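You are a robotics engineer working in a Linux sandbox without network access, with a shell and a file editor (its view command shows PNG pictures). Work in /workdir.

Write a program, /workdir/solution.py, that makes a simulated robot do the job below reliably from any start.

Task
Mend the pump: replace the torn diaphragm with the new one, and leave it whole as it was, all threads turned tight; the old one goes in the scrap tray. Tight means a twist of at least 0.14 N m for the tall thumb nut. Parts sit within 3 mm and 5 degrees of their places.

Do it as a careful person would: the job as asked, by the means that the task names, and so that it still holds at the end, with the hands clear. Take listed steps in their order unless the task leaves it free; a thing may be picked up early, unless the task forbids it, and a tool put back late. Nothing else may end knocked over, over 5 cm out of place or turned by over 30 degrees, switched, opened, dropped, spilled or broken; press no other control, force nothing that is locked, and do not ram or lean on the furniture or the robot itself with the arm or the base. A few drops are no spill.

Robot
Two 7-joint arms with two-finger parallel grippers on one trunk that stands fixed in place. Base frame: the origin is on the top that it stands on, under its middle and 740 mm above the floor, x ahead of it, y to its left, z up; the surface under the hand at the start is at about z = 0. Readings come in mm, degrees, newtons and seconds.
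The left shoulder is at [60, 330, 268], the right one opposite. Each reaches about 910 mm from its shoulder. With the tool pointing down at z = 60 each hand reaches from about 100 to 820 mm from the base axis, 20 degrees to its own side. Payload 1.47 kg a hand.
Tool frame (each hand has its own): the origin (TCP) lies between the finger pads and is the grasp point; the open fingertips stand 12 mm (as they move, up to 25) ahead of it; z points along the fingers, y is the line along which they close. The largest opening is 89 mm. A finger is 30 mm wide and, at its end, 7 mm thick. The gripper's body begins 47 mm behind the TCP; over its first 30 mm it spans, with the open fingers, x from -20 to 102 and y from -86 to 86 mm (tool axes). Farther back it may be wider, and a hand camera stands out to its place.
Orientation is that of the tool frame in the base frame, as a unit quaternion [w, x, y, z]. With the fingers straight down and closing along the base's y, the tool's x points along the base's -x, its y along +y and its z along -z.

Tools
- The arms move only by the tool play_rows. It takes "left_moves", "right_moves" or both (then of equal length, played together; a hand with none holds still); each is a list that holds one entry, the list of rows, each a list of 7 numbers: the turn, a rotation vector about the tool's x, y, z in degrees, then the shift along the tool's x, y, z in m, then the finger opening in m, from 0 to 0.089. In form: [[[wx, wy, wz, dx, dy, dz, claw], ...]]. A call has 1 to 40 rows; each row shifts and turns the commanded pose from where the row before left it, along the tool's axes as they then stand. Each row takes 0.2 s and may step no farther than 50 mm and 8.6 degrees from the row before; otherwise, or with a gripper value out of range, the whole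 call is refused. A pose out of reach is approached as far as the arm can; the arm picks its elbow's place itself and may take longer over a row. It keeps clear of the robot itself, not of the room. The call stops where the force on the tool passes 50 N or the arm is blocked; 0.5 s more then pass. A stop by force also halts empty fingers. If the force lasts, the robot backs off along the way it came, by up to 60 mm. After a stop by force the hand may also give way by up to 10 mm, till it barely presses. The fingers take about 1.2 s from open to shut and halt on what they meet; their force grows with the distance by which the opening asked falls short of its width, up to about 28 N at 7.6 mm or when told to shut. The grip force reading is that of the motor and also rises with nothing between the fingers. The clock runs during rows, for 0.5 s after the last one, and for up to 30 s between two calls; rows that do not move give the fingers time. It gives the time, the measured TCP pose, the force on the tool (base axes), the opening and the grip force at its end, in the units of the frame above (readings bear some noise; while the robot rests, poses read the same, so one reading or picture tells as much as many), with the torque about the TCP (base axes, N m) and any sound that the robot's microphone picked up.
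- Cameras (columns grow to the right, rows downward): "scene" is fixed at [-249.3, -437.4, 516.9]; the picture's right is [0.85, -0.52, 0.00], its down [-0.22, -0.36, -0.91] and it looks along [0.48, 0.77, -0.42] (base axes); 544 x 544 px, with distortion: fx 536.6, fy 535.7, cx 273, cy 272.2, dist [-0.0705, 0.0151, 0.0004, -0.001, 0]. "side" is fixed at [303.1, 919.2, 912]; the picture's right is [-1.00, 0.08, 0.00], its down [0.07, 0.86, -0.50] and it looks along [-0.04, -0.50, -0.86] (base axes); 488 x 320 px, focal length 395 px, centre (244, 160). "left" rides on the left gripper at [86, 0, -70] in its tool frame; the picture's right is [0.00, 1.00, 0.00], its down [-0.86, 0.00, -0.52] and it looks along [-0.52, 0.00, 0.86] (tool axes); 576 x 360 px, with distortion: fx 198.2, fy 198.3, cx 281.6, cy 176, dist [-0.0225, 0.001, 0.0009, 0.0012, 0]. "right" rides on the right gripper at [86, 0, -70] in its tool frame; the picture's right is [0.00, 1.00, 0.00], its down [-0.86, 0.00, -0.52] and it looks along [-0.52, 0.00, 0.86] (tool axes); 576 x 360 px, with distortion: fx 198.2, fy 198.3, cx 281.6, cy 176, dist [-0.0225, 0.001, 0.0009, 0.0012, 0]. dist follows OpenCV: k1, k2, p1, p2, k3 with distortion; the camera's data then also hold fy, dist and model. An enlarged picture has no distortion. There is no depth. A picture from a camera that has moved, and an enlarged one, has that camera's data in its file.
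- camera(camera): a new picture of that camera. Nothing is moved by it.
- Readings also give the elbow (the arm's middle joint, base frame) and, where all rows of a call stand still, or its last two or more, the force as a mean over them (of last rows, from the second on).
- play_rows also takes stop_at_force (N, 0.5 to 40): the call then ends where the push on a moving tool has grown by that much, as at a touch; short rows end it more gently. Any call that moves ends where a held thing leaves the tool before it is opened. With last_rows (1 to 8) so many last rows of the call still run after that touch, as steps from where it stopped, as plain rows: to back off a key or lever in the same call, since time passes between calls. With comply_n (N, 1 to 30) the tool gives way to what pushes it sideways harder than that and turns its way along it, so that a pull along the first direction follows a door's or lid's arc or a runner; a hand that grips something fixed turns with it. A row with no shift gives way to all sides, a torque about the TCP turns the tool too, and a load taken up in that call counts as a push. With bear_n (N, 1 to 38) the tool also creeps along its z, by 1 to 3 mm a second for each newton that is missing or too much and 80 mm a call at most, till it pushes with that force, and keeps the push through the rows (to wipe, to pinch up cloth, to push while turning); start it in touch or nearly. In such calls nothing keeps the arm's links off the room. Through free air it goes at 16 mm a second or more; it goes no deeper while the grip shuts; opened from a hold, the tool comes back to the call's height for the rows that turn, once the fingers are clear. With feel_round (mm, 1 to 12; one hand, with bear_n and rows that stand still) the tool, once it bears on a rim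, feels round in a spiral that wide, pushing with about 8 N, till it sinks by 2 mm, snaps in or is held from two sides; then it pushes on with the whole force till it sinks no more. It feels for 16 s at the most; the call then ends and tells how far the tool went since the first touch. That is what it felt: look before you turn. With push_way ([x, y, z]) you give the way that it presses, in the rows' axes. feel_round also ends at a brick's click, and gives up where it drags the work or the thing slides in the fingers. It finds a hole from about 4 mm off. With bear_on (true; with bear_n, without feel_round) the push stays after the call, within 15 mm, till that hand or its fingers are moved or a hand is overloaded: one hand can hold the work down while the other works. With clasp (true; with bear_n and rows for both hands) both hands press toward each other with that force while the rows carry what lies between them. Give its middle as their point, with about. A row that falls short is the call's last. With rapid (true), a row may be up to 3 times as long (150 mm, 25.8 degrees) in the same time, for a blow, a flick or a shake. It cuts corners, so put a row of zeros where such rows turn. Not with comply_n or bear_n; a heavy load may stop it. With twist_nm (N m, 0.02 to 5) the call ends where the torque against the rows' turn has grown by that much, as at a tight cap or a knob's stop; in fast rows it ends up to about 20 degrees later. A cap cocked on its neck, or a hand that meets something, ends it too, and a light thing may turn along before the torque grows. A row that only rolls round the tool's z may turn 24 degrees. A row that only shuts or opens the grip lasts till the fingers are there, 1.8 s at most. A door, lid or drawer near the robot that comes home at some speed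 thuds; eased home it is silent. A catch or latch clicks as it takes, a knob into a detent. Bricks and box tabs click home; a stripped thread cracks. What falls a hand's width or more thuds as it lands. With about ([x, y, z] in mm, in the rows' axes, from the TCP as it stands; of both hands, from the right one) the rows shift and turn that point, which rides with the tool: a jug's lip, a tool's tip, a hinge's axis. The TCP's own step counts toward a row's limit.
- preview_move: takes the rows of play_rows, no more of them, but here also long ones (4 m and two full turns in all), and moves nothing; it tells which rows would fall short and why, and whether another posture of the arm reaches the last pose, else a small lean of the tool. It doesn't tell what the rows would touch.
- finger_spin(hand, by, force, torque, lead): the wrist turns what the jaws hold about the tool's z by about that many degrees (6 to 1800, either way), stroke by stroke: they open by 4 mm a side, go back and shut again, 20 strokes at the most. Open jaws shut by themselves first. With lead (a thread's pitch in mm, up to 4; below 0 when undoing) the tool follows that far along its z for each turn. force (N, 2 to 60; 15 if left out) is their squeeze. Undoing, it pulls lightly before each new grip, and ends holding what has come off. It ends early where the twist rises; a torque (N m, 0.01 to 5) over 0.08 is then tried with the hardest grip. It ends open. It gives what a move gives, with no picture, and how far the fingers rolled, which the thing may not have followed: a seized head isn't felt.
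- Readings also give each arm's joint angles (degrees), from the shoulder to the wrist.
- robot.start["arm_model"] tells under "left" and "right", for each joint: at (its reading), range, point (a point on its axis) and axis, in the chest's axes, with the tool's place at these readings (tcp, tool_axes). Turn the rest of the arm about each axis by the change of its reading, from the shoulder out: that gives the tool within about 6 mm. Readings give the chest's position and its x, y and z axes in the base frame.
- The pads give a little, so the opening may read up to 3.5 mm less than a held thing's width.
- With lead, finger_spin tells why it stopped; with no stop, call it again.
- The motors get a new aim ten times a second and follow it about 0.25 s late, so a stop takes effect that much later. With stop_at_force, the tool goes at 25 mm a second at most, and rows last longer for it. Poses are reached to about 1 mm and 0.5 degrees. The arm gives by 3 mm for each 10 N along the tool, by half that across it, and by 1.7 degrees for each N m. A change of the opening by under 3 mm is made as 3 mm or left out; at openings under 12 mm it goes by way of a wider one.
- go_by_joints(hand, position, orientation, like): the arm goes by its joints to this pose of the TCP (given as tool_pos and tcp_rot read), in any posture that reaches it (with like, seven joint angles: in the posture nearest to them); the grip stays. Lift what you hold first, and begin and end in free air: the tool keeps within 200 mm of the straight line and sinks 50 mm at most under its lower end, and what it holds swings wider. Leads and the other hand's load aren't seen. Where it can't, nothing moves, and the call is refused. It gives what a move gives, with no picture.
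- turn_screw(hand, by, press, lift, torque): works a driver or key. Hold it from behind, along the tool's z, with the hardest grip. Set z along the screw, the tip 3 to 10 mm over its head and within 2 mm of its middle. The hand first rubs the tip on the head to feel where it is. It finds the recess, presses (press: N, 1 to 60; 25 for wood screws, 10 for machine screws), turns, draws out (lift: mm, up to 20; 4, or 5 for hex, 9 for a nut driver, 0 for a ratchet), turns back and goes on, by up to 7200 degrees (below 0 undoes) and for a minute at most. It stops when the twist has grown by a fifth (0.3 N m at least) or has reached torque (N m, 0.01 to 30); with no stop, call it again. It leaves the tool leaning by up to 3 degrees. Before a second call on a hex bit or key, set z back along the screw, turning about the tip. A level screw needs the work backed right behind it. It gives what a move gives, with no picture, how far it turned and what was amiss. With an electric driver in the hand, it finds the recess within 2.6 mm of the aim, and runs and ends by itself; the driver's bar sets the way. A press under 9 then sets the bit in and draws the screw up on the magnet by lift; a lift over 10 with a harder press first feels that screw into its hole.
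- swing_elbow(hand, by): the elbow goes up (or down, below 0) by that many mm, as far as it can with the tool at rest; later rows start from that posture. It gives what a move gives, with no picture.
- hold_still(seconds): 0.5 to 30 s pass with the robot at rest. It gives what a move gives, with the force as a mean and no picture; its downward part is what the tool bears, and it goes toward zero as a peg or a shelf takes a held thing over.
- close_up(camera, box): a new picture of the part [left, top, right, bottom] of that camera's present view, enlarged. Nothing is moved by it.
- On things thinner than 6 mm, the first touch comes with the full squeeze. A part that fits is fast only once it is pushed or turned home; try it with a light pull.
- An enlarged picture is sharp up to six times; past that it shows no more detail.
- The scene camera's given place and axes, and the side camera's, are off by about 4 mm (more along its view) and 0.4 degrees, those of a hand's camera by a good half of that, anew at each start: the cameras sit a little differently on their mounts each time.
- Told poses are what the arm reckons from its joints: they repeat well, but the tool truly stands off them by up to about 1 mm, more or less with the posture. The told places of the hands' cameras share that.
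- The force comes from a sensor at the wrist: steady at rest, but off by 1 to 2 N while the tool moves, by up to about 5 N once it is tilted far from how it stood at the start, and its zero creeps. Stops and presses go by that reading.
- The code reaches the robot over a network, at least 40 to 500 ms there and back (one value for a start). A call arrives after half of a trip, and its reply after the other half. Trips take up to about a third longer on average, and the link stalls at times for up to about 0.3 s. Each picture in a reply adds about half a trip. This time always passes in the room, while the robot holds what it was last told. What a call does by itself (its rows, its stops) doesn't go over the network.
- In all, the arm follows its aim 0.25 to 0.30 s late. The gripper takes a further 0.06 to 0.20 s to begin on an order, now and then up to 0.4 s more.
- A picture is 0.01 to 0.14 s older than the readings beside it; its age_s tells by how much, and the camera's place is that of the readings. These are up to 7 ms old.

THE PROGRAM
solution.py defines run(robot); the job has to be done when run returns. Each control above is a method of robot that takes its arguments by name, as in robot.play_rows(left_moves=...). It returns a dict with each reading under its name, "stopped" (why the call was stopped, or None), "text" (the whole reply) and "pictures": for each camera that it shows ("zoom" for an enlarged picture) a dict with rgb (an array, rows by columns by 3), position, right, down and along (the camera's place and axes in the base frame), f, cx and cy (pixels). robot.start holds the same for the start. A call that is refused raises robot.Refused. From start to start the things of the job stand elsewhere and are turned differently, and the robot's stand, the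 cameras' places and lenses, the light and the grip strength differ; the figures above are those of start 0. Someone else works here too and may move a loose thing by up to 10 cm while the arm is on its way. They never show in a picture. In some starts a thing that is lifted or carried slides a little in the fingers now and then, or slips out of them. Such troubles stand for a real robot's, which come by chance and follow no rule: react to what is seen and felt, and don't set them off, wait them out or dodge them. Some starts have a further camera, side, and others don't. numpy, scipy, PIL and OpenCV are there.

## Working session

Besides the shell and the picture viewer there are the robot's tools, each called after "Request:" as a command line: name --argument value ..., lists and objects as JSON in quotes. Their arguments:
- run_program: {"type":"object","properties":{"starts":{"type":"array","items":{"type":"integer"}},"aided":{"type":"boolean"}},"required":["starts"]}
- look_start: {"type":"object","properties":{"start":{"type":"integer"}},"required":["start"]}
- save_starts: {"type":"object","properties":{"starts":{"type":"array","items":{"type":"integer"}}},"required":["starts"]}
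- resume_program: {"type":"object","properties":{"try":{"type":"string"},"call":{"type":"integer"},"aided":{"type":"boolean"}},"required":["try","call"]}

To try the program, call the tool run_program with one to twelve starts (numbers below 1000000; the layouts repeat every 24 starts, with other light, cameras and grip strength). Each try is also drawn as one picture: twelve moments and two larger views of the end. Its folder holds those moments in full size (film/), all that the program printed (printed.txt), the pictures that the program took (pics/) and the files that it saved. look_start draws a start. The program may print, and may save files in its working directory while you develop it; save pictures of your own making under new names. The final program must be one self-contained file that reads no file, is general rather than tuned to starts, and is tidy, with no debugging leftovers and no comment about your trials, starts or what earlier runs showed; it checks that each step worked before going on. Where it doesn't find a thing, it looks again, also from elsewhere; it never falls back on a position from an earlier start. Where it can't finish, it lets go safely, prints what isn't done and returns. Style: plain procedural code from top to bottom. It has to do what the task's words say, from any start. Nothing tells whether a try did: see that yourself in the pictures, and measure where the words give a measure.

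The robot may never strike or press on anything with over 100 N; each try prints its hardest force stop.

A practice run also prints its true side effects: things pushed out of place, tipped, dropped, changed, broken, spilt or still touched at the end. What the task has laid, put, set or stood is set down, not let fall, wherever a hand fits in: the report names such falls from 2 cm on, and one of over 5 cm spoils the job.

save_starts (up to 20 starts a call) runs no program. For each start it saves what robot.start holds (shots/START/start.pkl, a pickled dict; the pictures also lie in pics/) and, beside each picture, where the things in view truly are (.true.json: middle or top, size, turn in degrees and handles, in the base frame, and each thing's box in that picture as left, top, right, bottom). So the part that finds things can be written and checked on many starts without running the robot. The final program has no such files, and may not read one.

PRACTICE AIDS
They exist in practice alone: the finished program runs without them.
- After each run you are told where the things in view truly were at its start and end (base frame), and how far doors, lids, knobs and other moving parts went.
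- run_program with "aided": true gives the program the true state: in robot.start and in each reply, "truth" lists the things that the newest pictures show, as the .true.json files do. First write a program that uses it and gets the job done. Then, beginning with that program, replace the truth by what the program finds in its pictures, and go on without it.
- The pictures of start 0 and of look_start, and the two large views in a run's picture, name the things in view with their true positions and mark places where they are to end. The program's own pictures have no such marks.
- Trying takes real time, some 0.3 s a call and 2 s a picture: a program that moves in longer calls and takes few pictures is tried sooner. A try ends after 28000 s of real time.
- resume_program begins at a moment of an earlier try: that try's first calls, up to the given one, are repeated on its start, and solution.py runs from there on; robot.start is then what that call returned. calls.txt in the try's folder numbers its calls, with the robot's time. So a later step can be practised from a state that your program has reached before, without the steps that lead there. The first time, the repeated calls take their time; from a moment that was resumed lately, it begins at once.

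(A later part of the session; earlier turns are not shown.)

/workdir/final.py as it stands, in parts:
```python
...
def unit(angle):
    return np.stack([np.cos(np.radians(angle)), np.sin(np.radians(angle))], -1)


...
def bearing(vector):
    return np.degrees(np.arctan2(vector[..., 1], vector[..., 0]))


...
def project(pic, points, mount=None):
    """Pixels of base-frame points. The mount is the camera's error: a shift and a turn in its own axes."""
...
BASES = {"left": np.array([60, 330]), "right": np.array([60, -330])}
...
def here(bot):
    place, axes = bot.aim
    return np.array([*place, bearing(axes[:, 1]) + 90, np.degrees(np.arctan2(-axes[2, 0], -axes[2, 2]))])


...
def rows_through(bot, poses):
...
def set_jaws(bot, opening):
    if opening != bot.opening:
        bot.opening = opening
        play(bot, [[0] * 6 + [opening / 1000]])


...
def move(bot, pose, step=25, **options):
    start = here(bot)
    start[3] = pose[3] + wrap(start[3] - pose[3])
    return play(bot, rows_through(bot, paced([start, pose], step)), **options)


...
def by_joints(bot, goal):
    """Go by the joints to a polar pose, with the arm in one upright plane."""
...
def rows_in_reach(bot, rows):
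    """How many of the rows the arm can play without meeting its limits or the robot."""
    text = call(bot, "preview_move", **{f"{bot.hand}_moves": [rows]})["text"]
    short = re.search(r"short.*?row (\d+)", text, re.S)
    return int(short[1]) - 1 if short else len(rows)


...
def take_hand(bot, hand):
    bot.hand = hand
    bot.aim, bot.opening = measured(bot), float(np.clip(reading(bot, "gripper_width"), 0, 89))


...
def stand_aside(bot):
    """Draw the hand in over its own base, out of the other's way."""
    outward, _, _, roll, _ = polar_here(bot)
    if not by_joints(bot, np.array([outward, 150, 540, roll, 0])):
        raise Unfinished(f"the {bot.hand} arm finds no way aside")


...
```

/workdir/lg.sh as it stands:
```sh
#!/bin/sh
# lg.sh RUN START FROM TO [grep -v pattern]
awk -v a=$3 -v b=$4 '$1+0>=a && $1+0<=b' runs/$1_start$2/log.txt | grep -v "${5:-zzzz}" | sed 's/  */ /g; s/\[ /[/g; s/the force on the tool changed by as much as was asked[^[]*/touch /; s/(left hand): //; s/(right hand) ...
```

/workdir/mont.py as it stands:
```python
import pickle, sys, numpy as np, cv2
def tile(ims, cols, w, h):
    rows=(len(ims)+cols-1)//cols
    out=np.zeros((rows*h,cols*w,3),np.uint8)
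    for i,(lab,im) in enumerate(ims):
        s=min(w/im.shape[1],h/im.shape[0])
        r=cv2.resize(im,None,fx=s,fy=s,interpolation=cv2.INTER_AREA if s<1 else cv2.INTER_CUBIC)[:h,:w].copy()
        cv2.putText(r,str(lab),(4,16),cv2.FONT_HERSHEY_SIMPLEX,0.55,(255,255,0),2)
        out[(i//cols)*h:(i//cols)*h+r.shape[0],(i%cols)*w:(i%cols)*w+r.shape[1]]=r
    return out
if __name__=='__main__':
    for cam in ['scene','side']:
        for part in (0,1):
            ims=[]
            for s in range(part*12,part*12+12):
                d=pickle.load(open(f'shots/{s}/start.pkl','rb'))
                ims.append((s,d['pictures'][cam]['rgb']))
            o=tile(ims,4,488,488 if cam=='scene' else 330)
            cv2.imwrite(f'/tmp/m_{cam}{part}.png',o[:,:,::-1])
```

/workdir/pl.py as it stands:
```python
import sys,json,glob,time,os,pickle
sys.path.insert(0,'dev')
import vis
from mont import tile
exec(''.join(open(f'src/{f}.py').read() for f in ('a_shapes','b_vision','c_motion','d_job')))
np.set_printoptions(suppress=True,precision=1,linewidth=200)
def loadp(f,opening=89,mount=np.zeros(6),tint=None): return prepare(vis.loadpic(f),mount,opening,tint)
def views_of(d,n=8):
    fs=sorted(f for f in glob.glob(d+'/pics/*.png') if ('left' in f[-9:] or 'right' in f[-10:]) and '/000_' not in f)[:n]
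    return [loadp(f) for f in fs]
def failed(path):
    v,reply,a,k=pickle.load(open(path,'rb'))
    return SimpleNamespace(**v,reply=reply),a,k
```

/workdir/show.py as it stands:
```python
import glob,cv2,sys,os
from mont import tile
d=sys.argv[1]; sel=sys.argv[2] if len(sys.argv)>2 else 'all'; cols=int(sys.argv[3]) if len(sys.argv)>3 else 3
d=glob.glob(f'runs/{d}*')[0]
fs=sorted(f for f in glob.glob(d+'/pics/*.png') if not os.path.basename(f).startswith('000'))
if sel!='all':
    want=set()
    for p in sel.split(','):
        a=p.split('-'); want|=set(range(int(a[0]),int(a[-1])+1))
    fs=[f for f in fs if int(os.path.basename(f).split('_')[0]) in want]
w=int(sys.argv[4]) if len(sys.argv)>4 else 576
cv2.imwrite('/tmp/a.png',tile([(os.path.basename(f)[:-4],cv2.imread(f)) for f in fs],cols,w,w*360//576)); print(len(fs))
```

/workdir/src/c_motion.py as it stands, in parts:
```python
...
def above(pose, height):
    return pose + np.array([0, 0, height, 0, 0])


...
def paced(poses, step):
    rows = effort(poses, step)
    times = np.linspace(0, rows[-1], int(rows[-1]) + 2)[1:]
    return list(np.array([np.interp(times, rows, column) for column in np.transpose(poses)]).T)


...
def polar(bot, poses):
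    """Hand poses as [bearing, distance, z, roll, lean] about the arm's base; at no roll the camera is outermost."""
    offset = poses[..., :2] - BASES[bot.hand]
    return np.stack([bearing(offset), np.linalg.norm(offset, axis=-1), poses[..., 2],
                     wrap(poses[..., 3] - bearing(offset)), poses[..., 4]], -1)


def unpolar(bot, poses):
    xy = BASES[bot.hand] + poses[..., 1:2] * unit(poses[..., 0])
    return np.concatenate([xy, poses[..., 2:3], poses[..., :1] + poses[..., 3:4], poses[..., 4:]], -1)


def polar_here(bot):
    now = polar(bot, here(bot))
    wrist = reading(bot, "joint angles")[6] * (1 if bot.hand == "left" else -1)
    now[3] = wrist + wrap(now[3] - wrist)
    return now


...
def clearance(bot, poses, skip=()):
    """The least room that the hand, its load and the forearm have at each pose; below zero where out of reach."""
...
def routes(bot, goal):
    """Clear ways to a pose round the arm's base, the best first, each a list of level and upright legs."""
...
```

```bash
cd /workdir && cat > /tmp/t.py <<'E'
exec(open('pl.py').read())
bot,a,k=failed(f'runs/016_start6/fail1.pkl'); goals=np.array(a[0]); hover=a[1]
g=above(goals[4],hover); print(g, polar(bot,g), len(routes(bot,g)))
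start, end = polar_here(bot), polar(bot, g)
share = np.linspace(0, 1, 41); bulge = np.minimum(np.minimum(share, 1 - share) / 0.3, 1)
track = start + share[:, None] * (end - start); track[:,2]=0; track[:,1]+=bulge*(185-track[:,1])
track=unpolar(bot,track); track=np.array([track[0],*paced(track,25)])
for p in track[-14:]: 
    P=np.repeat(p[None],12,0); P[:,2]=np.arange(55,400,30); print(polar(bot,p),clearance(bot,P).round())
E
python3 /tmp/t.py | tail -32; ./lg.sh 016 6 50 62
```

```text
[-127.   102.6  103.  -219.4    0. ] [-129.4  294.4  103.   -90.     0. ] 0
[-82.1 197.4   0.  -36.3   0. ] [-100. -100.    2.   17.   39.   46.   47.   56.   56.   65.   66.   74.]
[-85.8 207.5   0.  -40.4   0. ] [-100.   -1.   10.   22.   26.   31.   32.   39.   40.   48.   49.   58.]
[-89.5 217.1   0.  -44.5   0. ] [-10.  -1.   1.   7.   8.  16.  18.  26.  27.  33.  34.  42.]
[-93.1 226.3   0.  -48.6   0. ] [-14. -14. -10.  -9.  -7.  -2.  -0.   6.   8.  16.  18.  27.]
[-96.7 235.2   0.  -52.8   0. ] [-13. -12. -15. -15. -13. -13. -10.  -9.  -6.  -1.   1.   8.]
[-100.4  243.6    0.   -56.9    0. ] [-10.   1.  -6.  -6. -11. -11. -12. -12. -11. -11.  -8.  -5.]
[-104.   251.6    0.   -61.1    0. ] [-7. -7. -3. -2.  4.  3. -3. -3. -7. -7. -8. -8.]
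[-107.6  259.1    0.   -65.2    0. ] [-13. -12. -12. -12.  -9.  -9.  -4.  -3.   3.   4.   3.   3.]
[-111.3  266.     0.   -69.3    0. ] [-12. -13. -14. -14. -14. -13. -13. -12.  -9.  -8.  -3.  -2.]
[-114.9  272.5    0.   -73.4    0. ] [ -3.  -8.  -9. -12. -12. -12. -13. -13. -13. -12. -11. -10.]
[-118.5  278.5    0.   -77.6    0. ] [ 3.  4.  4. -2. -2. -7. -7. -9. -9. -9. -9. -9.]
[-122.2  284.2    0.   -81.7    0. ] [ 5. 18. 16. 14. 13.  7.  7.  1.  1. -3. -3. -4.]
[-125.8  289.5    0.   -85.9    0. ] [-3. 25. 28. 25. 23. 21. 19. 17. 17. 11. 11.  7.]
[-129.4  294.4    0.   -90.     0. ] [-2. 25. 42. 39. 35. 34. 29. 28. 24. 23. 21. 20.]
 51.8 approach <(108, 5)> -> [134.14 81.56 248.64 40. 0. ] 
 51.8 pic call 38 at [134.1 81.7 248.5] roll 113 elb -187
 51.8 pic call 39 at [134.1 81.7 248.5] roll 113 elb -187
 51.8 refine [164.78 107.27 -1.36 252.92] -> ([165.6 108.65 -1.43 252.94], [0.88 1.04 -1.29 -0.15 0.02 -0.06], 0.87) 
 51.8 refine [165.6 108.65 -1.43 252.94] -> ([165.61 108.65 -1.44 252.99], [0.87 1.04 -1.33 -0.15 0.04 -0.1 ], 0.87) 
 51.8 > look_for_part new diaphragm
 55.0 SWING -> [-32. 476.1 511.1] [60.9 -45.3 9.9 150.3 7.1 74.6 105.5]
 59.1 approach <(162, 5)> -> [-156.64 125.71 188. 320. 0. ] 
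 59.1 pic call 43 at [-157. 124.7 189.3] roll 97 elb -108
 59.1 locate [-126. 100. 18. 240.] 130 0 -> ([-126.96 102.6 16.99 240. ], 0.80) 
 59.1 look_for_part -> None 
 59.1 get_ready -> None cpu5.6
 59.1 > take_off first nut
```

```bash
cd /workdir && ./lg.sh 016 3 280 504 "refine" | W=150 cut -c1-150 | awk '/PREVIEW/{n++; if(n>5) next} {print}' | tail -22; ls runs/016_start11/pics | grep zoom.png | sed -n '28,40p' | tr '\n' ' '; grep -h -B1 "on_seat" runs/016_start*/log.txt | grep locate | sed 's/.*], \(0.[0-9]*\)).*/\1/' | sort | tr '\n' ' '
```

```text
 503.6 > grasp third nut
278_zoom.png 283_zoom.png 290_zoom.png 291_zoom.png 296_zoom.png 301_zoom.png 308_zoom.png 309_zoom.png 315_zoom.png 318_zoom.png 322_zoom.png 326_zoom.png 330_zoom.png 0.50 0.53 0.60 0.63 0.63 0.65 0.66 0.67 0.68 0.69 0.69 0.70 0.70 0.71 0.72 0.72 0.72 0.72 0.73 0.74 0.74 0.75 0.75 0.76 0.76 0.76 0.76 0.81 0.82 0.82 0.85 
```

```bash
cd /workdir && ./lg.sh 016 3 225 504 "refine" | W=150 cut -c1-170 | awk '/PREVIEW/{n++; if(n>5) next} {print}' | tail -22; tail -150 runs/016_start3/calls.txt | head -30 | tr '\n' ';'; ls runs/016_start11/pics | grep zoom.png | tr '\n' ' ' | tail -c 260; python3 show.py 016_start11 296-301 2
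```

```text
 229.3 > grasp second nut
 232.5 approach 40 0 -> [169.89 217.72 174.45 52.76 0. ] 
 232.5 pic call 105 at [170.5 217.5 214.4] roll 98 elb -15 TRUTH [('pump head', [129.0, 200.0, 139.0], -177.0, 0), ('tall thum', [171.0, 219.0, 160.0], 18.0, 0)]
 236.4 lower [170.04 217.53 174.45 52.9 0. ] 5 -> 174.70 
 238.0 grasp -> [170.04 217.53 174.45 52.9 0. ] 
 239.3 lower [170.04 217.53 183.45 52.9 0. ] 5 -> 184.20 
 240.5 lift second nut [170.04 217.53 174.45 52.9 0. ] -> True 
 244.2 approach <(1000, 5)> 30 -> [219.2 79.46 26. 17.43 0. ] 
 247.4 STOP row 7 touch [218.7 79.2 27.6] F [-0.1 -0.3 1. ] T -0.01 w 21.6
 247.4 lower [219.2 79.46 22. 17.43 0. ] -> 27.60 
 250.2 pic call 117 at [218.4 78.9 82.9] roll 75 elb -8 TRUTH [('tall thum', [219.0, 81.0, 13.0], -17.0, 0)]
 250.2 locate [219.2 79.46 0. 147.43] 12 0 -> ([218.17 78.8 0.49 147.43], 0.72) 
 250.2 set_down [219.2 79.46 26. 17.43 0. ] -> True 
 250.2 take_off -> None 
 250.2 > take_off third nut
 255.5 approach 30 0 -> [99.07 213.94 181.77 -11.39 0. ] 
 255.5 pic call 121 at [99.2 213.8 211.2] roll 60 elb -131
 258.6 lower [99.1 214.59 181.77 -11.32 0. ] 5 -> 181.70 
 258.6 PREVIEW 25 row 5, 6, 7, 8, 9, 10, 11, 12, 13, 14, 15, 16, 17, 18, 19, 20, 21, 22, 23, 24, 25 (row 5: the arm would meet t
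 258.6 PREVIEW 10 row 2, 3, 4, 5, 6, 7, 8, 9, 10 (row 2: the arm would meet the robot's body; short by 0.0 mm and 6.0 degrees; n
 259.9 straddle third nut 1 -> 24 
 503.6 > grasp third nut
156 332.4 s play_rows;157 334.6 s play_rows;158 337.1 s play_rows;159 339.6 s play_rows;160 342.3 s play_rows;161 344.4 s play_rows;162 347.0 s play_rows;163 349.3 s play_rows;164 351.9 s play_rows;165 354.4 s play_rows;166 357.0 s play_rows;167 359.2 s play_rows;168 361.8 s play_rows;169 364.2 s play_rows;170 366.8 s play_rows;171 369.1 s play_rows;172 371.3 s play_rows;173 373.8 s play_rows;174 376.4 s play_rows;175 378.7 s play_rows;176 381.0 s play_rows;177 383.4 s play_rows;178 385.9 s play_rows;179 388.5 s play_rows;180 391.0 s play_rows;181 393.6 s play_rows;182 395.9 s play_rows;183 398.5 s play_rows;184 400.8 s play_rows;185 403.4 s play_rows;241_zoom.png 245_zoom.png 254_zoom.png 259_zoom.png 264_zoom.png 271_zoom.png 272_zoom.png 278_zoom.png 283_zoom.png 290_zoom.png 291_zoom.png 296_zoom.png 301_zoom.png 308_zoom.png 309_zoom.png 315_zoom.png 318_zoom.png 322_zoom.png 326_zoom.png 330_zoom.png 2
```

```bash
cd /workdir && python3 show.py 016_start11 290-296 3 520
```

```text
3
```

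View /tmp/a.png

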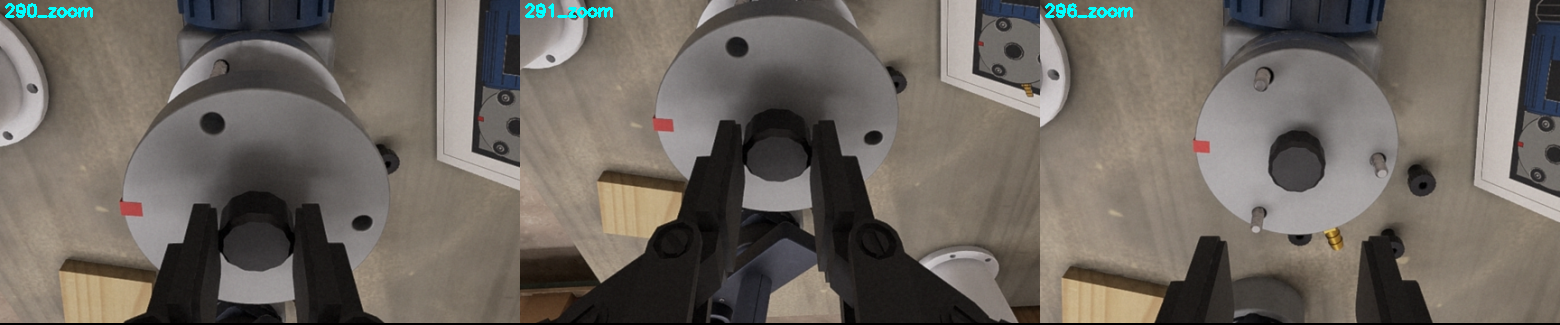

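```bash
cd /workdir && python3 show.py 016_start11 308-315 3 520
```

```text
3
```

View /tmp/a.png

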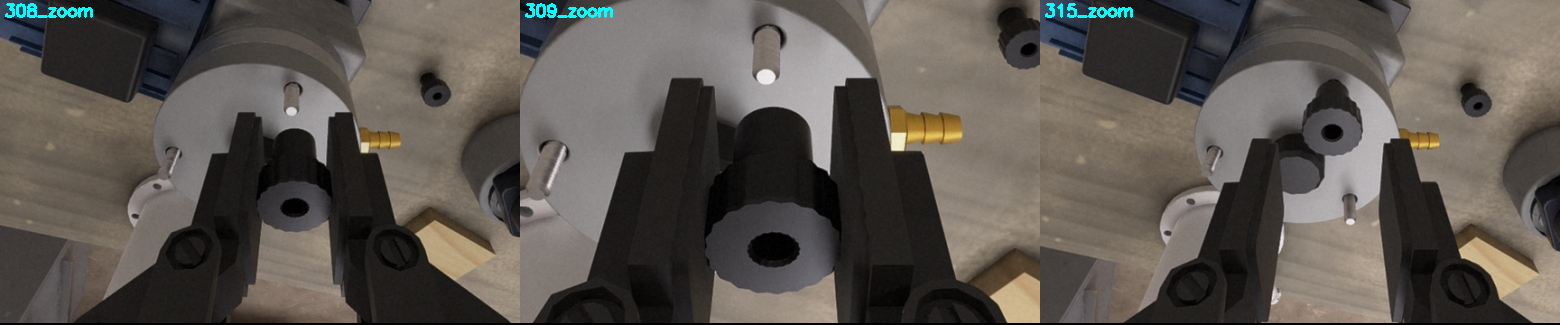

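```bash
cd /workdir && W=260 ./lg.sh 016 12 330 460 "refine\|lower\|locate\|STOP" | grep -v "> \|None\|True" | tail -24; echo; grep "vacuum pu" runs/016_start9/log.txt | sed 's/  */ /g' | cut -c1-170; grep -n "STOP" runs/016_start9/log.txt | sed 's/  */ /g'| cut -c1-200 | head
```

```text
 339.2 pic call 140 at [318.9 261.4 213.5] roll 114 elb -53 TRUTH [('tall thum', [320.0, 261.0, 160.0], 120.0, 0)]
 359.2 pic call 152 at [462. 443.1 81.7] roll 105 elb 0 TRUTH [('tall thum', [462.0, 442.0, 13.0], 140.0, 0)]
 364.9 pic call 156 at [329.4 298.6 237.6] roll 106 elb -38
 385.5 pic call 167 at [593.4 407.5 101.7] roll 105 elb 9 TRUTH [('pump head', [597.0, 400.0, 18.0], -66.0, 0)]
 391.7 pic call 171 at [329.9 298. 216.6] roll 106 elb -36
 413.0 pic call 182 at [235. 166.3 97.9] roll 45 elb -25 TRUTH [('valve pla', [234.0, 165.0, 14.0], -178.0, 0)]
 418.9 pic call 186 at [329.9 298.9 201.9] roll 74 elb -11 TRUTH [('torn diap', [330.0, 298.0, 107.0], -81.0, 0)]
 433.2 pic call 193 at [469.9 600.4 89.7] roll 75 elb -19 TRUTH [('torn diap', [471.0, 599.0, 65.0], -40.0, 0)]
 440.4 pic call 198 at [469.6 600.4 94.2] roll 75 elb -19 TRUTH [('torn diap', [471.0, 599.0, 11.0], -38.0, 0)]
 454.6 END cpu 20

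 2.8 pic call 3 at [318. 389. 470.3] roll 135 elb -10 TRUTH [('vacuum pu', [255.0, 211.0, 78.0], -146.0, 0), ('new diaph', [-163.0, 8.0, 25.0], -159.0, 0), ('valve pla', 
 157.2 pic call 75 at [222.7 145.3 213.6] roll 17 elb 41 TRUTH [('vacuum pu', [255.0, 206.0, 78.0], -148.0, 0), ('valve pla', [203.0, 175.0, 119.0], -148.0, 0), ('pump he
 289.0 pic call 136 at [228.3 210. 213.8] roll 117 elb -56 TRUTH [('vacuum pu', [255.0, 207.0, 78.0], -149.0, 0), ('valve pla', [203.0, 176.0, 119.0], -149.0, 0), ('pump 
 384.3 pic call 179 at [161.3 173. 213.5] roll 88 elb 5 TRUTH [('vacuum pu', [253.0, 206.0, 78.0], -150.0, 0), ('valve pla', [201.0, 177.0, 119.0], -150.0, 0), ('pump hea
71: 163.2 STOP row 3 (left hand): the force on the tool changed by as much as was asked; the c [222.7 143.5 175.8] F [-2.6 -4.2 -0.9] T -0.01 w 21.6
87: 215.8 STOP row 7 (left hand): the force on the tool changed by as much as was asked; the c [180.2 34.6 26.5] F [-0.3 0.5 -0.5] T 0.0 w 21.6
118: 310.7 STOP row 7 (left hand): the force on the tool changed by as much as was asked; the c [110.3 44.3 26.6] F [ 0.2 0.4 -0.3] T 0.0 w 21.2
139: 399.0 STOP row 7 (left hand): the force on the tool changed by as much as was asked; the c [343.5 381. 27.3] F [ 0. 0.3 -0.2] T 0.0 w 20.8
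154: 422.0 STOP row 7 (left hand): the force on the tool changed by as much as was asked; the c [473.2 357.2 47.5] F [ 0.1 0.8 -2.8] T 0.0 w 26.0
169: 446.5 STOP row 7 (left hand): the force on the tool changed by as much as was asked; the c [ 41.4 -135.4 41.5] F [-0.2 0.7 -2.9] T 0.0 w 16.0
189: 473.5 STOP row 6 (left hand): the force on the tool changed by as much as was asked; the c [356.6 565.7 35.6] F [-1. 0.6 0.9] T -0.01 w 14.8
```

```bash
cd /workdir && W=190 ./lg.sh 016 9 60 215 | grep -v "> \|None\|True" ; grep -h straddle runs/016_start*/log.txt | awk '{print $NF}' | sort | uniq -c | tr '\n' ' '
```

```text
 65.5 pic call 44 at [-202.8 24.8 187.6] roll 111 elb -21
 82.9 pic call 49 at [230.5 142.9 210.5] roll 105 elb -45
 85.5 pic call 52 at [177.8 149.9 319.8] roll 97 elb -55
 88.5 pic call 55 at [221.5 144.5 210. ] roll 90 elb -30
 157.2 pic call 75 at [222.7 145.3 213.6] roll 17 elb 41 TRUTH [('vacuum pu', [255.0, 206.0, 78.0], -148.0, 0), ('valve pla', [203.0, 175.0, 119.0], -148.0, 0), ('pump head', [197.0, 171.0, 
 163.2 STOP row 3 touch [222.7 143.5 175.8] F [-2.6 -4.2 -0.9] T -0.01 w 21.6
 168.0 pic call 85 at [223.5 145.7 213.4] roll 15 elb 44 TRUTH [('tall thum', [224.0, 142.0, 160.0], 99.0, 0)]
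 200.8 pic call 99 at [223.4 144.9 214.1] roll 15 elb 50 TRUTH [('tall thum', [224.0, 141.0, 160.0], -6.0, 0)]
      1 168       1 24      43 240       1 cpu1.7 
```

View /workdir/runs/016_start9/film.png

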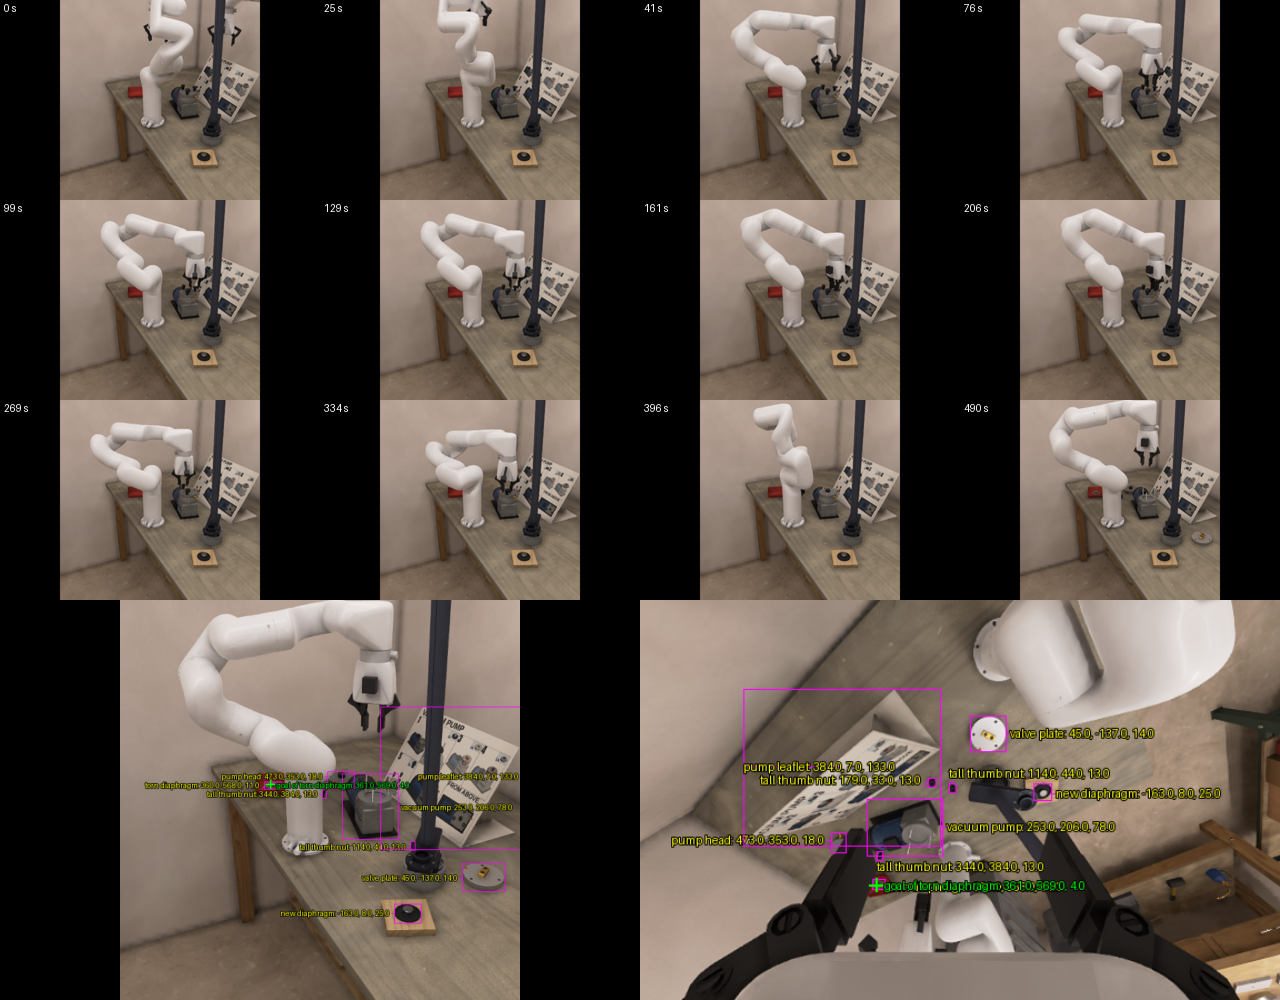

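```bash
cd /workdir && W=170 ./lg.sh 016 9 30 170 | grep  "refine\|locate\|straddle\|lower" ; grep -h "mount\|refine.*\], \[" runs/016_start*/log.txt | awk 'NR%2==0' | sed 's/  */ /g; s/.*-> //' | cut -c1-120
```

```text
 47.4 refine [208.22 174.49 0.23 213.72] -> ([209.14 175.25 0.22 213.7 ], [-1.38 0.66 0.83 0.02 0.18 0.21], 0.59) 
 47.4 refine [209.14 175.25 0.22 213.7 ] -> ([209.25 175.28 0.2 213.64], [-1.52 0.74 0.95 0.02 0.19 0.27], 0.59) 
 65.5 locate [-165. 12. 18. 112.] 130 0 -> ([-164.11 11.63 17.51 112. ], 0.80) 
 82.9 refine [209.25 175.28 0.2 213.64] -> ([207.92 174.95 0.27 213.74], 0.32) 
 85.5 locate [209.25 175.28 0.2 213.64] 110 40 -> ([200.75 176.72 -0.03 213.82], 0.61) 
 88.5 refine [200.75 176.72 -0.03 213.82] -> ([200.84 177.49 0.53 213.79], 0.85) 
 91.2 lower [222.63 144.91 180.47 41.14 0. ] 5 -> 180.60 
 93.7 straddle first nut 1 -> 240 cpu1.7
 157.2 refine [200.84 177.49 0.53 213.79] -> ([203.03 178.65 0.61 212.35], 0.68) 
 160.7 lower [224.01 145.53 173.53 327.35 0. ] 5 -> 173.40 
 163.2 lower [224.01 145.53 182.53 327.35 0. ] 5 -> 175.80 
 168.0 refine [203.03 178.65 0.61 212.35] -> ([203.52 178.7 1.29 211.23], 0.70) 
([260.22 379.42 -0.5 168.83], [ 0.87 1.73 0.2 -0.13 -0.18 -0.11], 0.90) 
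([214.2 72.2 -0.24 307.62], [-0.03 -1.91 -0.81 -0.36 -0.08 0.21], 0.88) 
([198.09 27.15 -0.96 248.4 ], [ 0.68 -0.45 -1.31 -0.27 0.11 -0.05], 0.90) 
 607.5 STOP row 4 (left hand): the torque grew by the amount asked; the commanded pose is n [235. 12.5 181.1] F [-0.1 0.
 717.6 STOP row 9 (left hand): the torque grew by the amount asked; the commanded pose is n [195.6 65.4 180.4] F [-0.4 -
 825.3 STOP row 7 (left hand): the torque grew by the amount asked; the commanded pose is n [169.9 -0.2 181.7] F [-0.4 0
([212.94 150.46 0.61 220. ], [ 1.42 0.96 1.45 -0.1 -0.07 0.04], 0.90) 
([329.9 298.46 0.31 278.98], [-1.09 -1.56 0.27 -0.34 -0.05 0.04], 0.89) 
([258.24 328.91 -1.02 65.56], [ 0.59 0.37 -1.69 0.05 0.22 0.25], 0.89) 
 629.3 STOP row 9 (left hand): the torque grew by the amount asked; the commanded pose is n [222. 345.1 180.2] F [ 1.3 0
 741.3 STOP row 9 (left hand): the torque grew by the amount asked; the commanded pose is n [258. 289.9 179.1] F [ 0.2 -
 857.7 STOP row 8 (left hand): the torque grew by the amount asked; the commanded pose is n [287.5 354.4 180.2] F [0.1 0
([135.6 199.98 1.17 182.84], [-0.52 -1.59 0.75 0.47 0.27 -0.19], 0.88) 
([157.14 -39.9 -0.6 79.42], [ 0.39 -1.39 -1.35 -0.23 0.29 0.18], 0.88) 
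([165.61 108.65 -1.44 252.99], [ 0.87 1.04 -1.33 -0.15 0.04 -0.1 ], 0.87) 
([256.23 -82.48 0.12 22.99], [ 0.32 -0.33 0.45 -0.09 0.06 -0.03], 0.90) 
 678.4 STOP row 7 (right hand): the torque grew by the amount asked; the commanded pose is [241.1 -47.1 181.6] F [-0.3 -
 795.6 STOP row 11 (right hand): the torque grew by the amount asked; the commanded pose is [ 229.6 -111.6 180.8] F [-0.
 911.6 STOP row 15 (right hand): the torque grew by the amount asked; the commanded pose is [295.3 -84.8 180.9] F [-0.2 
([ 94.93 74.93 -1.2 231.99], [-3.27 0.38 -3.35 -0.44 0.17 -0.01], 0.89) 
([209.25 175.28 0.2 213.64], [-1.52 0.74 0.95 0.02 0.19 0.27], 0.59) 
```

```bash
cd /workdir && ls runs/016_start12/film | sort | tr '\n' ' '; python3 - <<'E'
import glob,cv2,os,json,numpy as np
exec(open('pl.py').read())
d='runs/016_start12'
fs=sorted(glob.glob(d+'/pics/*.png'))
out=[]
for f in fs[-12:]:
    if '000_' in f: continue
    p=loadp(f); im=p['rgb'][:,:,::-1].copy()
    for P,c in (([462,442,13],(0,255,0)),([386,470,10],(0,0,255))):
        u=project(p,np.array(P,float)); cv2.circle(im,(int(u[0]),int(u[1])),22,c,1)
    out.append((os.path.basename(f),im))
cv2.imwrite('/tmp/a.png',tile(out,4,400,250))
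E
```

```text
00_0s.png 01_26s.png 02_41s.png 03_76s.png 04_101s.png 05_132s.png 06_159s.png 07_199s.png 08_249s.png 09_313s.png 10_370s.png 11_455s.png 
```

View /tmp/a.png

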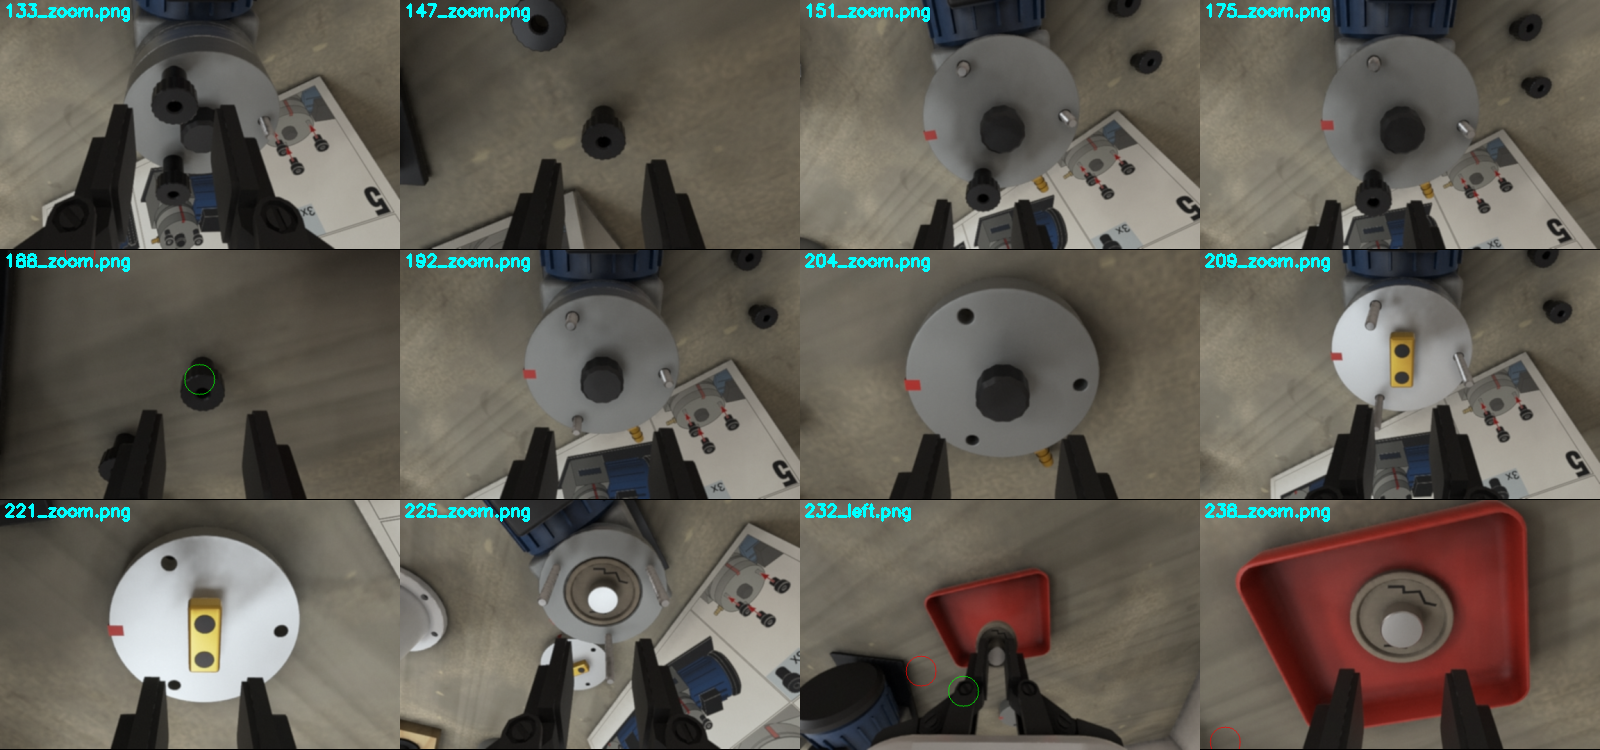

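```bash
cd /workdir && cat > dev/x1.py <<'E'

def run(robot):
    bot = SimpleNamespace(robot=robot, reply=robot.start, views=[], tint={}, at={}, held=None, astray=set(), mount={hand: np.zeros(6) for hand in BASES}, fitted={})
    def ok(poses): return rows_in_reach(bot, rows_through(bot, poses)) == len(poses)
    take_hand(bot, 'right'); move(bot, above(here(bot), 60)); stand_aside(bot)
    take_hand(bot, 'left'); by_joints(bot, np.array([20, 250, 330, 0, 0.]))
    for z in (175, 200, 215, 240, 280):
        out = []
        for roll in range(-120, 121, 30):
            by = None
            P = [unpolar(bot, np.array([20, r, z, roll, 0.])) for r in [250, 200, *range(170, 100, -3)]]
            n = rows_in_reach(bot, rows_through(bot, P)); out.append(([999, 250, 200, *range(170, 100, -3)])[n])
        print('own z', z, out)
    for b in (20, 110, 160):
        take_hand(bot, 'left'); by_joints(bot, np.array([b, 150, 540, 90, 0.]))
        take_hand(bot, 'right')
        if b == 20: print(by_joints(bot, np.array([72, 470, 330, 0, 0.])), here(bot))
        for z in (175, 215):
            out = []
            for roll in range(-150, 151, 30):
                rs = [200, *range(170, 90, -3)]
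                P = [np.array([*(BASES['left'] + r * unit(-71.)), z, 86 + roll, 0.]) for r in rs]
                n = rows_in_reach(bot, rows_through(bot, P)); out.append([999, *rs][n])
            print('other, left at', b, 'z', z, out)
E
cat final.py dev/x1.py > solution.py
```

```text
(no output)
```

Request:
run_program --starts '[3]' --aided true

```text
start 3: the program ran to its end; ended at 38 s after 118 calls; force stops 0; side effects: none; picture: runs/017_start3/film.png
truly, at the start (base frame, mm): vacuum pump middle [196.0, 204.0, 78.0], turned -177.0 degrees; new diaphragm middle [-137.0, 106.0, 25.0], turned -118.0 degrees; valve plate middle [136.0, 201.0, 119.0], turned -177.0 degrees; pump head middle [129.0, 201.0, 139.0], turned -177.0 degrees; tall thumb nut middle [138.0, 162.0, 154.0], turned -177.0 degrees; tall thumb nut middle [171.0, 219.0, 154.0], turned -177.0 degrees; tall thumb nut middle [100.0, 216.0, 154.0], turned -177.0 degrees; scrap top [429.0, 645.0, 4.0], turned -122.0 degrees; pump leaflet middle [428.0, 41.0, 133.0], turned -139.0 degrees
truly, at the end (base frame, mm): vacuum pump middle [196.0, 204.0, 78.0], turned -177.0 degrees; new diaphragm middle [-137.0, 106.0, 25.0], turned -118.0 degrees; valve plate middle [136.0, 201.0, 119.0], turned -177.0 degrees; pump head middle [129.0, 201.0, 139.0], turned -177.0 degrees; tall thumb nut middle [138.0, 162.0, 154.0], turned -177.0 degrees; tall thumb nut middle [171.0, 219.0, 154.0], turned -177.0 degrees; tall thumb nut middle [100.0, 216.0, 154.0], turned -177.0 degrees; scrap top [429.0, 645.0, 4.0], turned -122.0 degrees; pump leaflet middle [428.0, 41.0, 133.0], turned -139.0 degrees
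own z 175 [131, 143, 128, 122, 122, 116, 131, 143, 128]
own z 200 [137, 149, 128, 119, 122, 113, 137, 152, 131]
own z 215 [137, 152, 125, 116, 113, 107, 134, 149, 128]
own z 240 [131, 137, 122, 101, 101, 101, 125, 137, 122]
own z 280 [113, 122, 113, 101, 101, 101, 113, 122, 116]
True [2.04900000e+02 1.17700000e+02 3.29100000e+02 7.20212850e+01
 2.27413019e-01]
other, left at 20 z 175 [200, 200, 999, 999, 200, 999, 999, 999, 999, 999, 999]
other, left at 20 z 215 [200, 200, 999, 999, 999, 999, 999, 999, 999, 999, 999]
other, left at 110 z 175 [200, 200, 999, 999, 200, 999, 999, 999, 999, 999, 999]
other, left at 110 z 215 [200, 200, 999, 999, 999, 999, 999, 999, 999, 999, 999]
other, left at 160 z 175 [999, 999, 999, 999, 999, 999, 999, 999, 999, 999, 999]
other, left at 160 z 215 [999, 999, 999, 999, 999, 999, 999, 999, 999, 999, 999]
```

```bash
cd /workdir && cat > dev/x1.py <<'E'

def run(robot):
    import pickle
    bot = SimpleNamespace(robot=robot, reply=robot.start, views=[], tint={}, at={}, held=None, astray=set(), mount={hand: np.zeros(6) for hand in BASES}, fitted={})
    take_hand(bot, 'right'); move(bot, above(here(bot), 60)); stand_aside(bot)
    take_hand(bot, 'left'); by_joints(bot, np.array([20, 250, 330, 0, 0.])); set_jaws(bot, 32)
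    data = []
    def probe(P, tag):
        n = rows_in_reach(bot, rows_through(bot, P))
        if 1 < n < len(P): data.append((tag, P[n - 1], P[n]))
        return n
    for z in (130, 175, 200, 215, 240):
        out = []
        for roll in range(-120, 121, 20):
            rs = [250, 200, *range(160, 95, -2)]
            out.append([999, *rs][probe([unpolar(bot, np.array([20, r, z, roll, 0.])) for r in rs], 'own')])
        print('own z', z, out)
    for d in (20, 80, 150):
        by_joints(bot, polar(bot, np.array([*(200 * unit(d)), 350, bearing(200 * unit(d) - BASES['left']), 0])))
        for z in (40, 130, 200, 300):
            out = []
            for rel in range(0, 360, 45):
                rs = [230, *range(200, 40, -5)]
                P = [np.array([*(r * unit(d)), z, d + 180 + rel, 0.]) for r in rs]
                if abs(polar(bot, P[10])[3]) > 140: out.append('-'); continue
                n = probe(P, 'mast'); out.append(f"{[999, *rs][n]}({clearance(bot, P[max(n - 1, 0)][None])[0]:.0f})")
            print('mast from', d, 'z', z, *out)
    pickle.dump(data, open('probe.pkl', 'wb'))
E
cat final.py dev/x1.py > solution.py
```

```text
(no output)
```

Request:
run_program --starts '[4]' --aided true

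```text
start 4: the program ran to its end; ended at 58 s after 152 calls; force stops 0; side effects: none; picture: runs/018_start4/film.png
truly, at the start (base frame, mm): vacuum pump middle [312.0, 360.0, 78.0], turned -84.0 degrees; new diaphragm middle [-132.0, 125.0, 25.0], turned -141.0 degrees; valve plate middle [318.0, 300.0, 119.0], turned -84.0 degrees; pump head middle [319.0, 293.0, 139.0], turned -84.0 degrees; tall thumb nut middle [357.0, 304.0, 154.0], turned -84.0 degrees; tall thumb nut middle [298.0, 333.0, 154.0], turned -84.0 degrees; tall thumb nut middle [306.0, 263.0, 154.0], turned -84.0 degrees; scrap top [434.0, 587.0, 4.0], turned -141.0 degrees; pump leaflet middle [501.0, 154.0, 133.0], turned -147.0 degrees; scrap tray middle [434.0, 587.0, 13.0], turned -141.0 degrees
truly, at the end (base frame, mm): vacuum pump middle [312.0, 360.0, 78.0], turned -84.0 degrees; new diaphragm middle [-132.0, 125.0, 25.0], turned -141.0 degrees; valve plate middle [318.0, 300.0, 119.0], turned -84.0 degrees; pump head middle [319.0, 293.0, 139.0], turned -84.0 degrees; tall thumb nut middle [357.0, 304.0, 154.0], turned -84.0 degrees; tall thumb nut middle [298.0, 333.0, 154.0], turned -84.0 degrees; tall thumb nut middle [306.0, 263.0, 154.0], turned -84.0 degrees; scrap top [434.0, 587.0, 4.0], turned -141.0 degrees; spares board middle [-132.0, 125.0, 9.0], turned -141.0 degrees
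own z 130 [124, 128, 130, 120, 120, 130, 128, 128, 118, 122, 132, 132, 124]
own z 175 [122, 128, 124, 112, 118, 120, 122, 120, 114, 118, 126, 126, 114]
own z 200 [126, 124, 124, 116, 116, 118, 120, 118, 112, 118, 122, 124, 120]
own z 215 [126, 128, 130, 116, 114, 110, 114, 110, 112, 118, 126, 128, 120]
own z 240 [122, 124, 126, 110, 100, 96, 96, 96, 98, 116, 124, 126, 116]
mast from 20 z 40 120(-34) 80(-25) 100(-20) 80(-24) 70(-17) 80(-25) - 80(-24)
mast from 20 z 130 100(-11) 50(-16) 70(-8) 45(-19) 50(-22) 45(-20) - 45(-22)
mast from 20 z 200 80(-19) 45(-9) 50(-12) 45(-2) 45(-10) 45(-9) - 45(-24)
mast from 20 z 300 55(-21) 45(11) 45(7) 45(17) 45(10) 45(14) - 45(-15)
mast from 80 z 40 999(-100) 999(-100) 999(-100) 999(-100) - 999(-100) 999(-100) 999(-100)
mast from 80 z 130 999(-100) 999(-100) 999(-100) 999(-100) - 999(-100) 999(-100) 999(-100)
mast from 80 z 200 999(-5) 999(4) 999(-5) 999(-15) - 999(-12) 999(-5) 999(5)
mast from 80 z 300 45(-9) 50(-10) 45(-3) 45(-14) - 50(-10) 45(-15) 90(-18)
mast from 150 z 40 135(-39) - - 95(-20) 95(-20) 95(-29) 100(-25) 95(-32)
mast from 150 z 130 155(1) - - 110(-15) 110(-15) 110(-15) 110(-15) 105(-22)
mast from 150 z 200 165(-1) - - 120(-12) 120(-12) 110(-27) 115(-21) 110(-30)
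mast from 150 z 300 120(-39) - - 135(-13) 120(-18) 125(-24) 125(-19) 155(-20)
```

```bash
cd /workdir && ls -d runs/011_* runs/012_*; for d in runs/011_*; do echo $d; ls $d | tr '\n' ' '; ls $d/pics | grep png | tr '\n' ' '; echo; done | head -8; tail -12 runs/011_start4*/log.txt 2>/dev/null | cut -c1-250 | head -30
```

```text
runs/011_start100
runs/011_start108
runs/011_start12
runs/011_start124
runs/011_start132
runs/011_start28
runs/011_start36
runs/011_start4
runs/011_start52
runs/011_start60
runs/011_start76
runs/011_start84
runs/012_start100
runs/012_start148
runs/012_start172
runs/012_start196
runs/012_start220
runs/012_start244
runs/012_start268
runs/012_start28
runs/012_start292
runs/012_start316
runs/012_start340
runs/012_start364
runs/011_start100
calls.txt film film.png log.txt pics printed.txt solution.py 000_left.png 000_right.png 000_scene.png 000_side.png 045_left.png 054_left.png 065_left.png 076_left.png 087_left.png 098_left.png 108_left.png 118_left.png 129_left.png 139_left.png 149_left.png 159_left.png 169_left.png 179_left.png 189_left.png 199_left.png 209_left.png 
runs/011_start108
calls.txt film film.png log.txt pics printed.txt solution.py 000_left.png 000_right.png 000_scene.png 000_side.png 046_left.png 052_left.png 055_zoom.png 096_left.png 105_left.png 109_left.png 111_zoom.png 114_zoom.png 
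runs/011_start12
calls.txt film film.png log.txt pics printed.txt solution.py 000_left.png 000_right.png 000_scene.png 000_side.png 046_left.png 056_left.png 067_left.png 078_left.png 089_left.png 100_left.png 110_left.png 121_left.png 131_left.png 141_left.png 151_left.png 162_left.png 172_left.png 182_left.png 191_left.png 201_left.png 211_left.png 
runs/011_start124
calls.txt film film.png log.txt pics printed.txt solution.py 000_left.png 000_right.png 000_scene.png 000_side.png 046_left.png 056_left.png 068_left.png 079_left.png 090_left.png 100_left.png 111_left.png 121_left.png 132_left.png 142_left.png 152_left.png 162_left.png 172_left.png 182_left.png 192_left.png 202_left.png 206_left.png 209_zoom.png 244_left.png 253_left.png 
gbj t=299.2 p=[494.9, 475.1, 239.8] yaw=10.0 tilt=[0.22 0.13] F=[0.6, 0.5, -0.3] T=[-0.09, 0.09, 0.02] w=21.3 g=27.8 q=[-15.4, -2.7, -3.0, 118.1, -0.2, 64.4, -8.3] stop=None []
   over spot t 299.2 z 239.8 w 21.3 ([1.0, -0.0, -14.0], 0) None
   down t 301.4 z 54.6 w 21.3 ([0.0, -0.0, -14.0], 0) None
   put t 304.2 z 27.1 w 21.3 ([0.0, -0.0, -14.0], 0) stopped in row 9 (left hand): the force on the tool changed by as much
carry 7 grip z 40
   grip t 308.6 z 39.7 w 21.7 ([0.0, -0.0, -27.0], 0) None
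   up t 311.4 z 240.0 w 0.0 ([1.0, 0.0, -227.0], 1) stopped in row 7 (left hand): the held thing left the tool; the comman
LOST ["left joints allow a turn about the tool's z of: [160.0, -180.0]", 'heard: thud', 'stopped in row 7 (left hand): the held thing left the tool; the commanded pose is now the measured one']
gbj t=315.2 p=[429.9, 399.9, 330.2] yaw=10.0 tilt=[0.44 0.27] F=[0.5, 0.3, -0.1] T=[-0.06, 0.09, 0.02] w=88.9 g=0.1 q=[-11.2, -20.3, 0.5, 120.5, 0.0, 79.3, -0.7] stop=None []
[{'name': 'tall thumb nut', 'centre': [652.0, 475.0, 10.0], 'size': [22.0, 22.0, 26.0], 'yaw': -91.0, 'tilt': 76, 'foot_top_z': [-8.0, 28.0]}, {'name': 'tall thumb nut', 'centre': [495.0, 475.0, 13.0], 'size': [22.0, 22.0, 26.0], 'yaw': -125.0, 'tilt
gbj t=317.6 p=[652.3, 475.9, 299.4] yaw=13.8 tilt=[-0.11 -0.01] F=[1.0, 0.3, -0.1] T=[-0.03, 0.16, 0.03] w=88.9 g=0.0 q=[-12.9, 28.6, -1.4, 66.6, 0.7, 84.9, -0.4] stop=None []
gbj t=320.7 p=[495.4, 474.1, 300.3] yaw=18.3 tilt=[ 0.04 -0.23] F=[0.5, 0.0, 0.1] T=[-0.01, 0.09, 0.04] w=88.9 g=0.1 q=[-14.6, -4.0, -3.7, 109.5, -0.1, 74.5, 0.0] stop=None []
```

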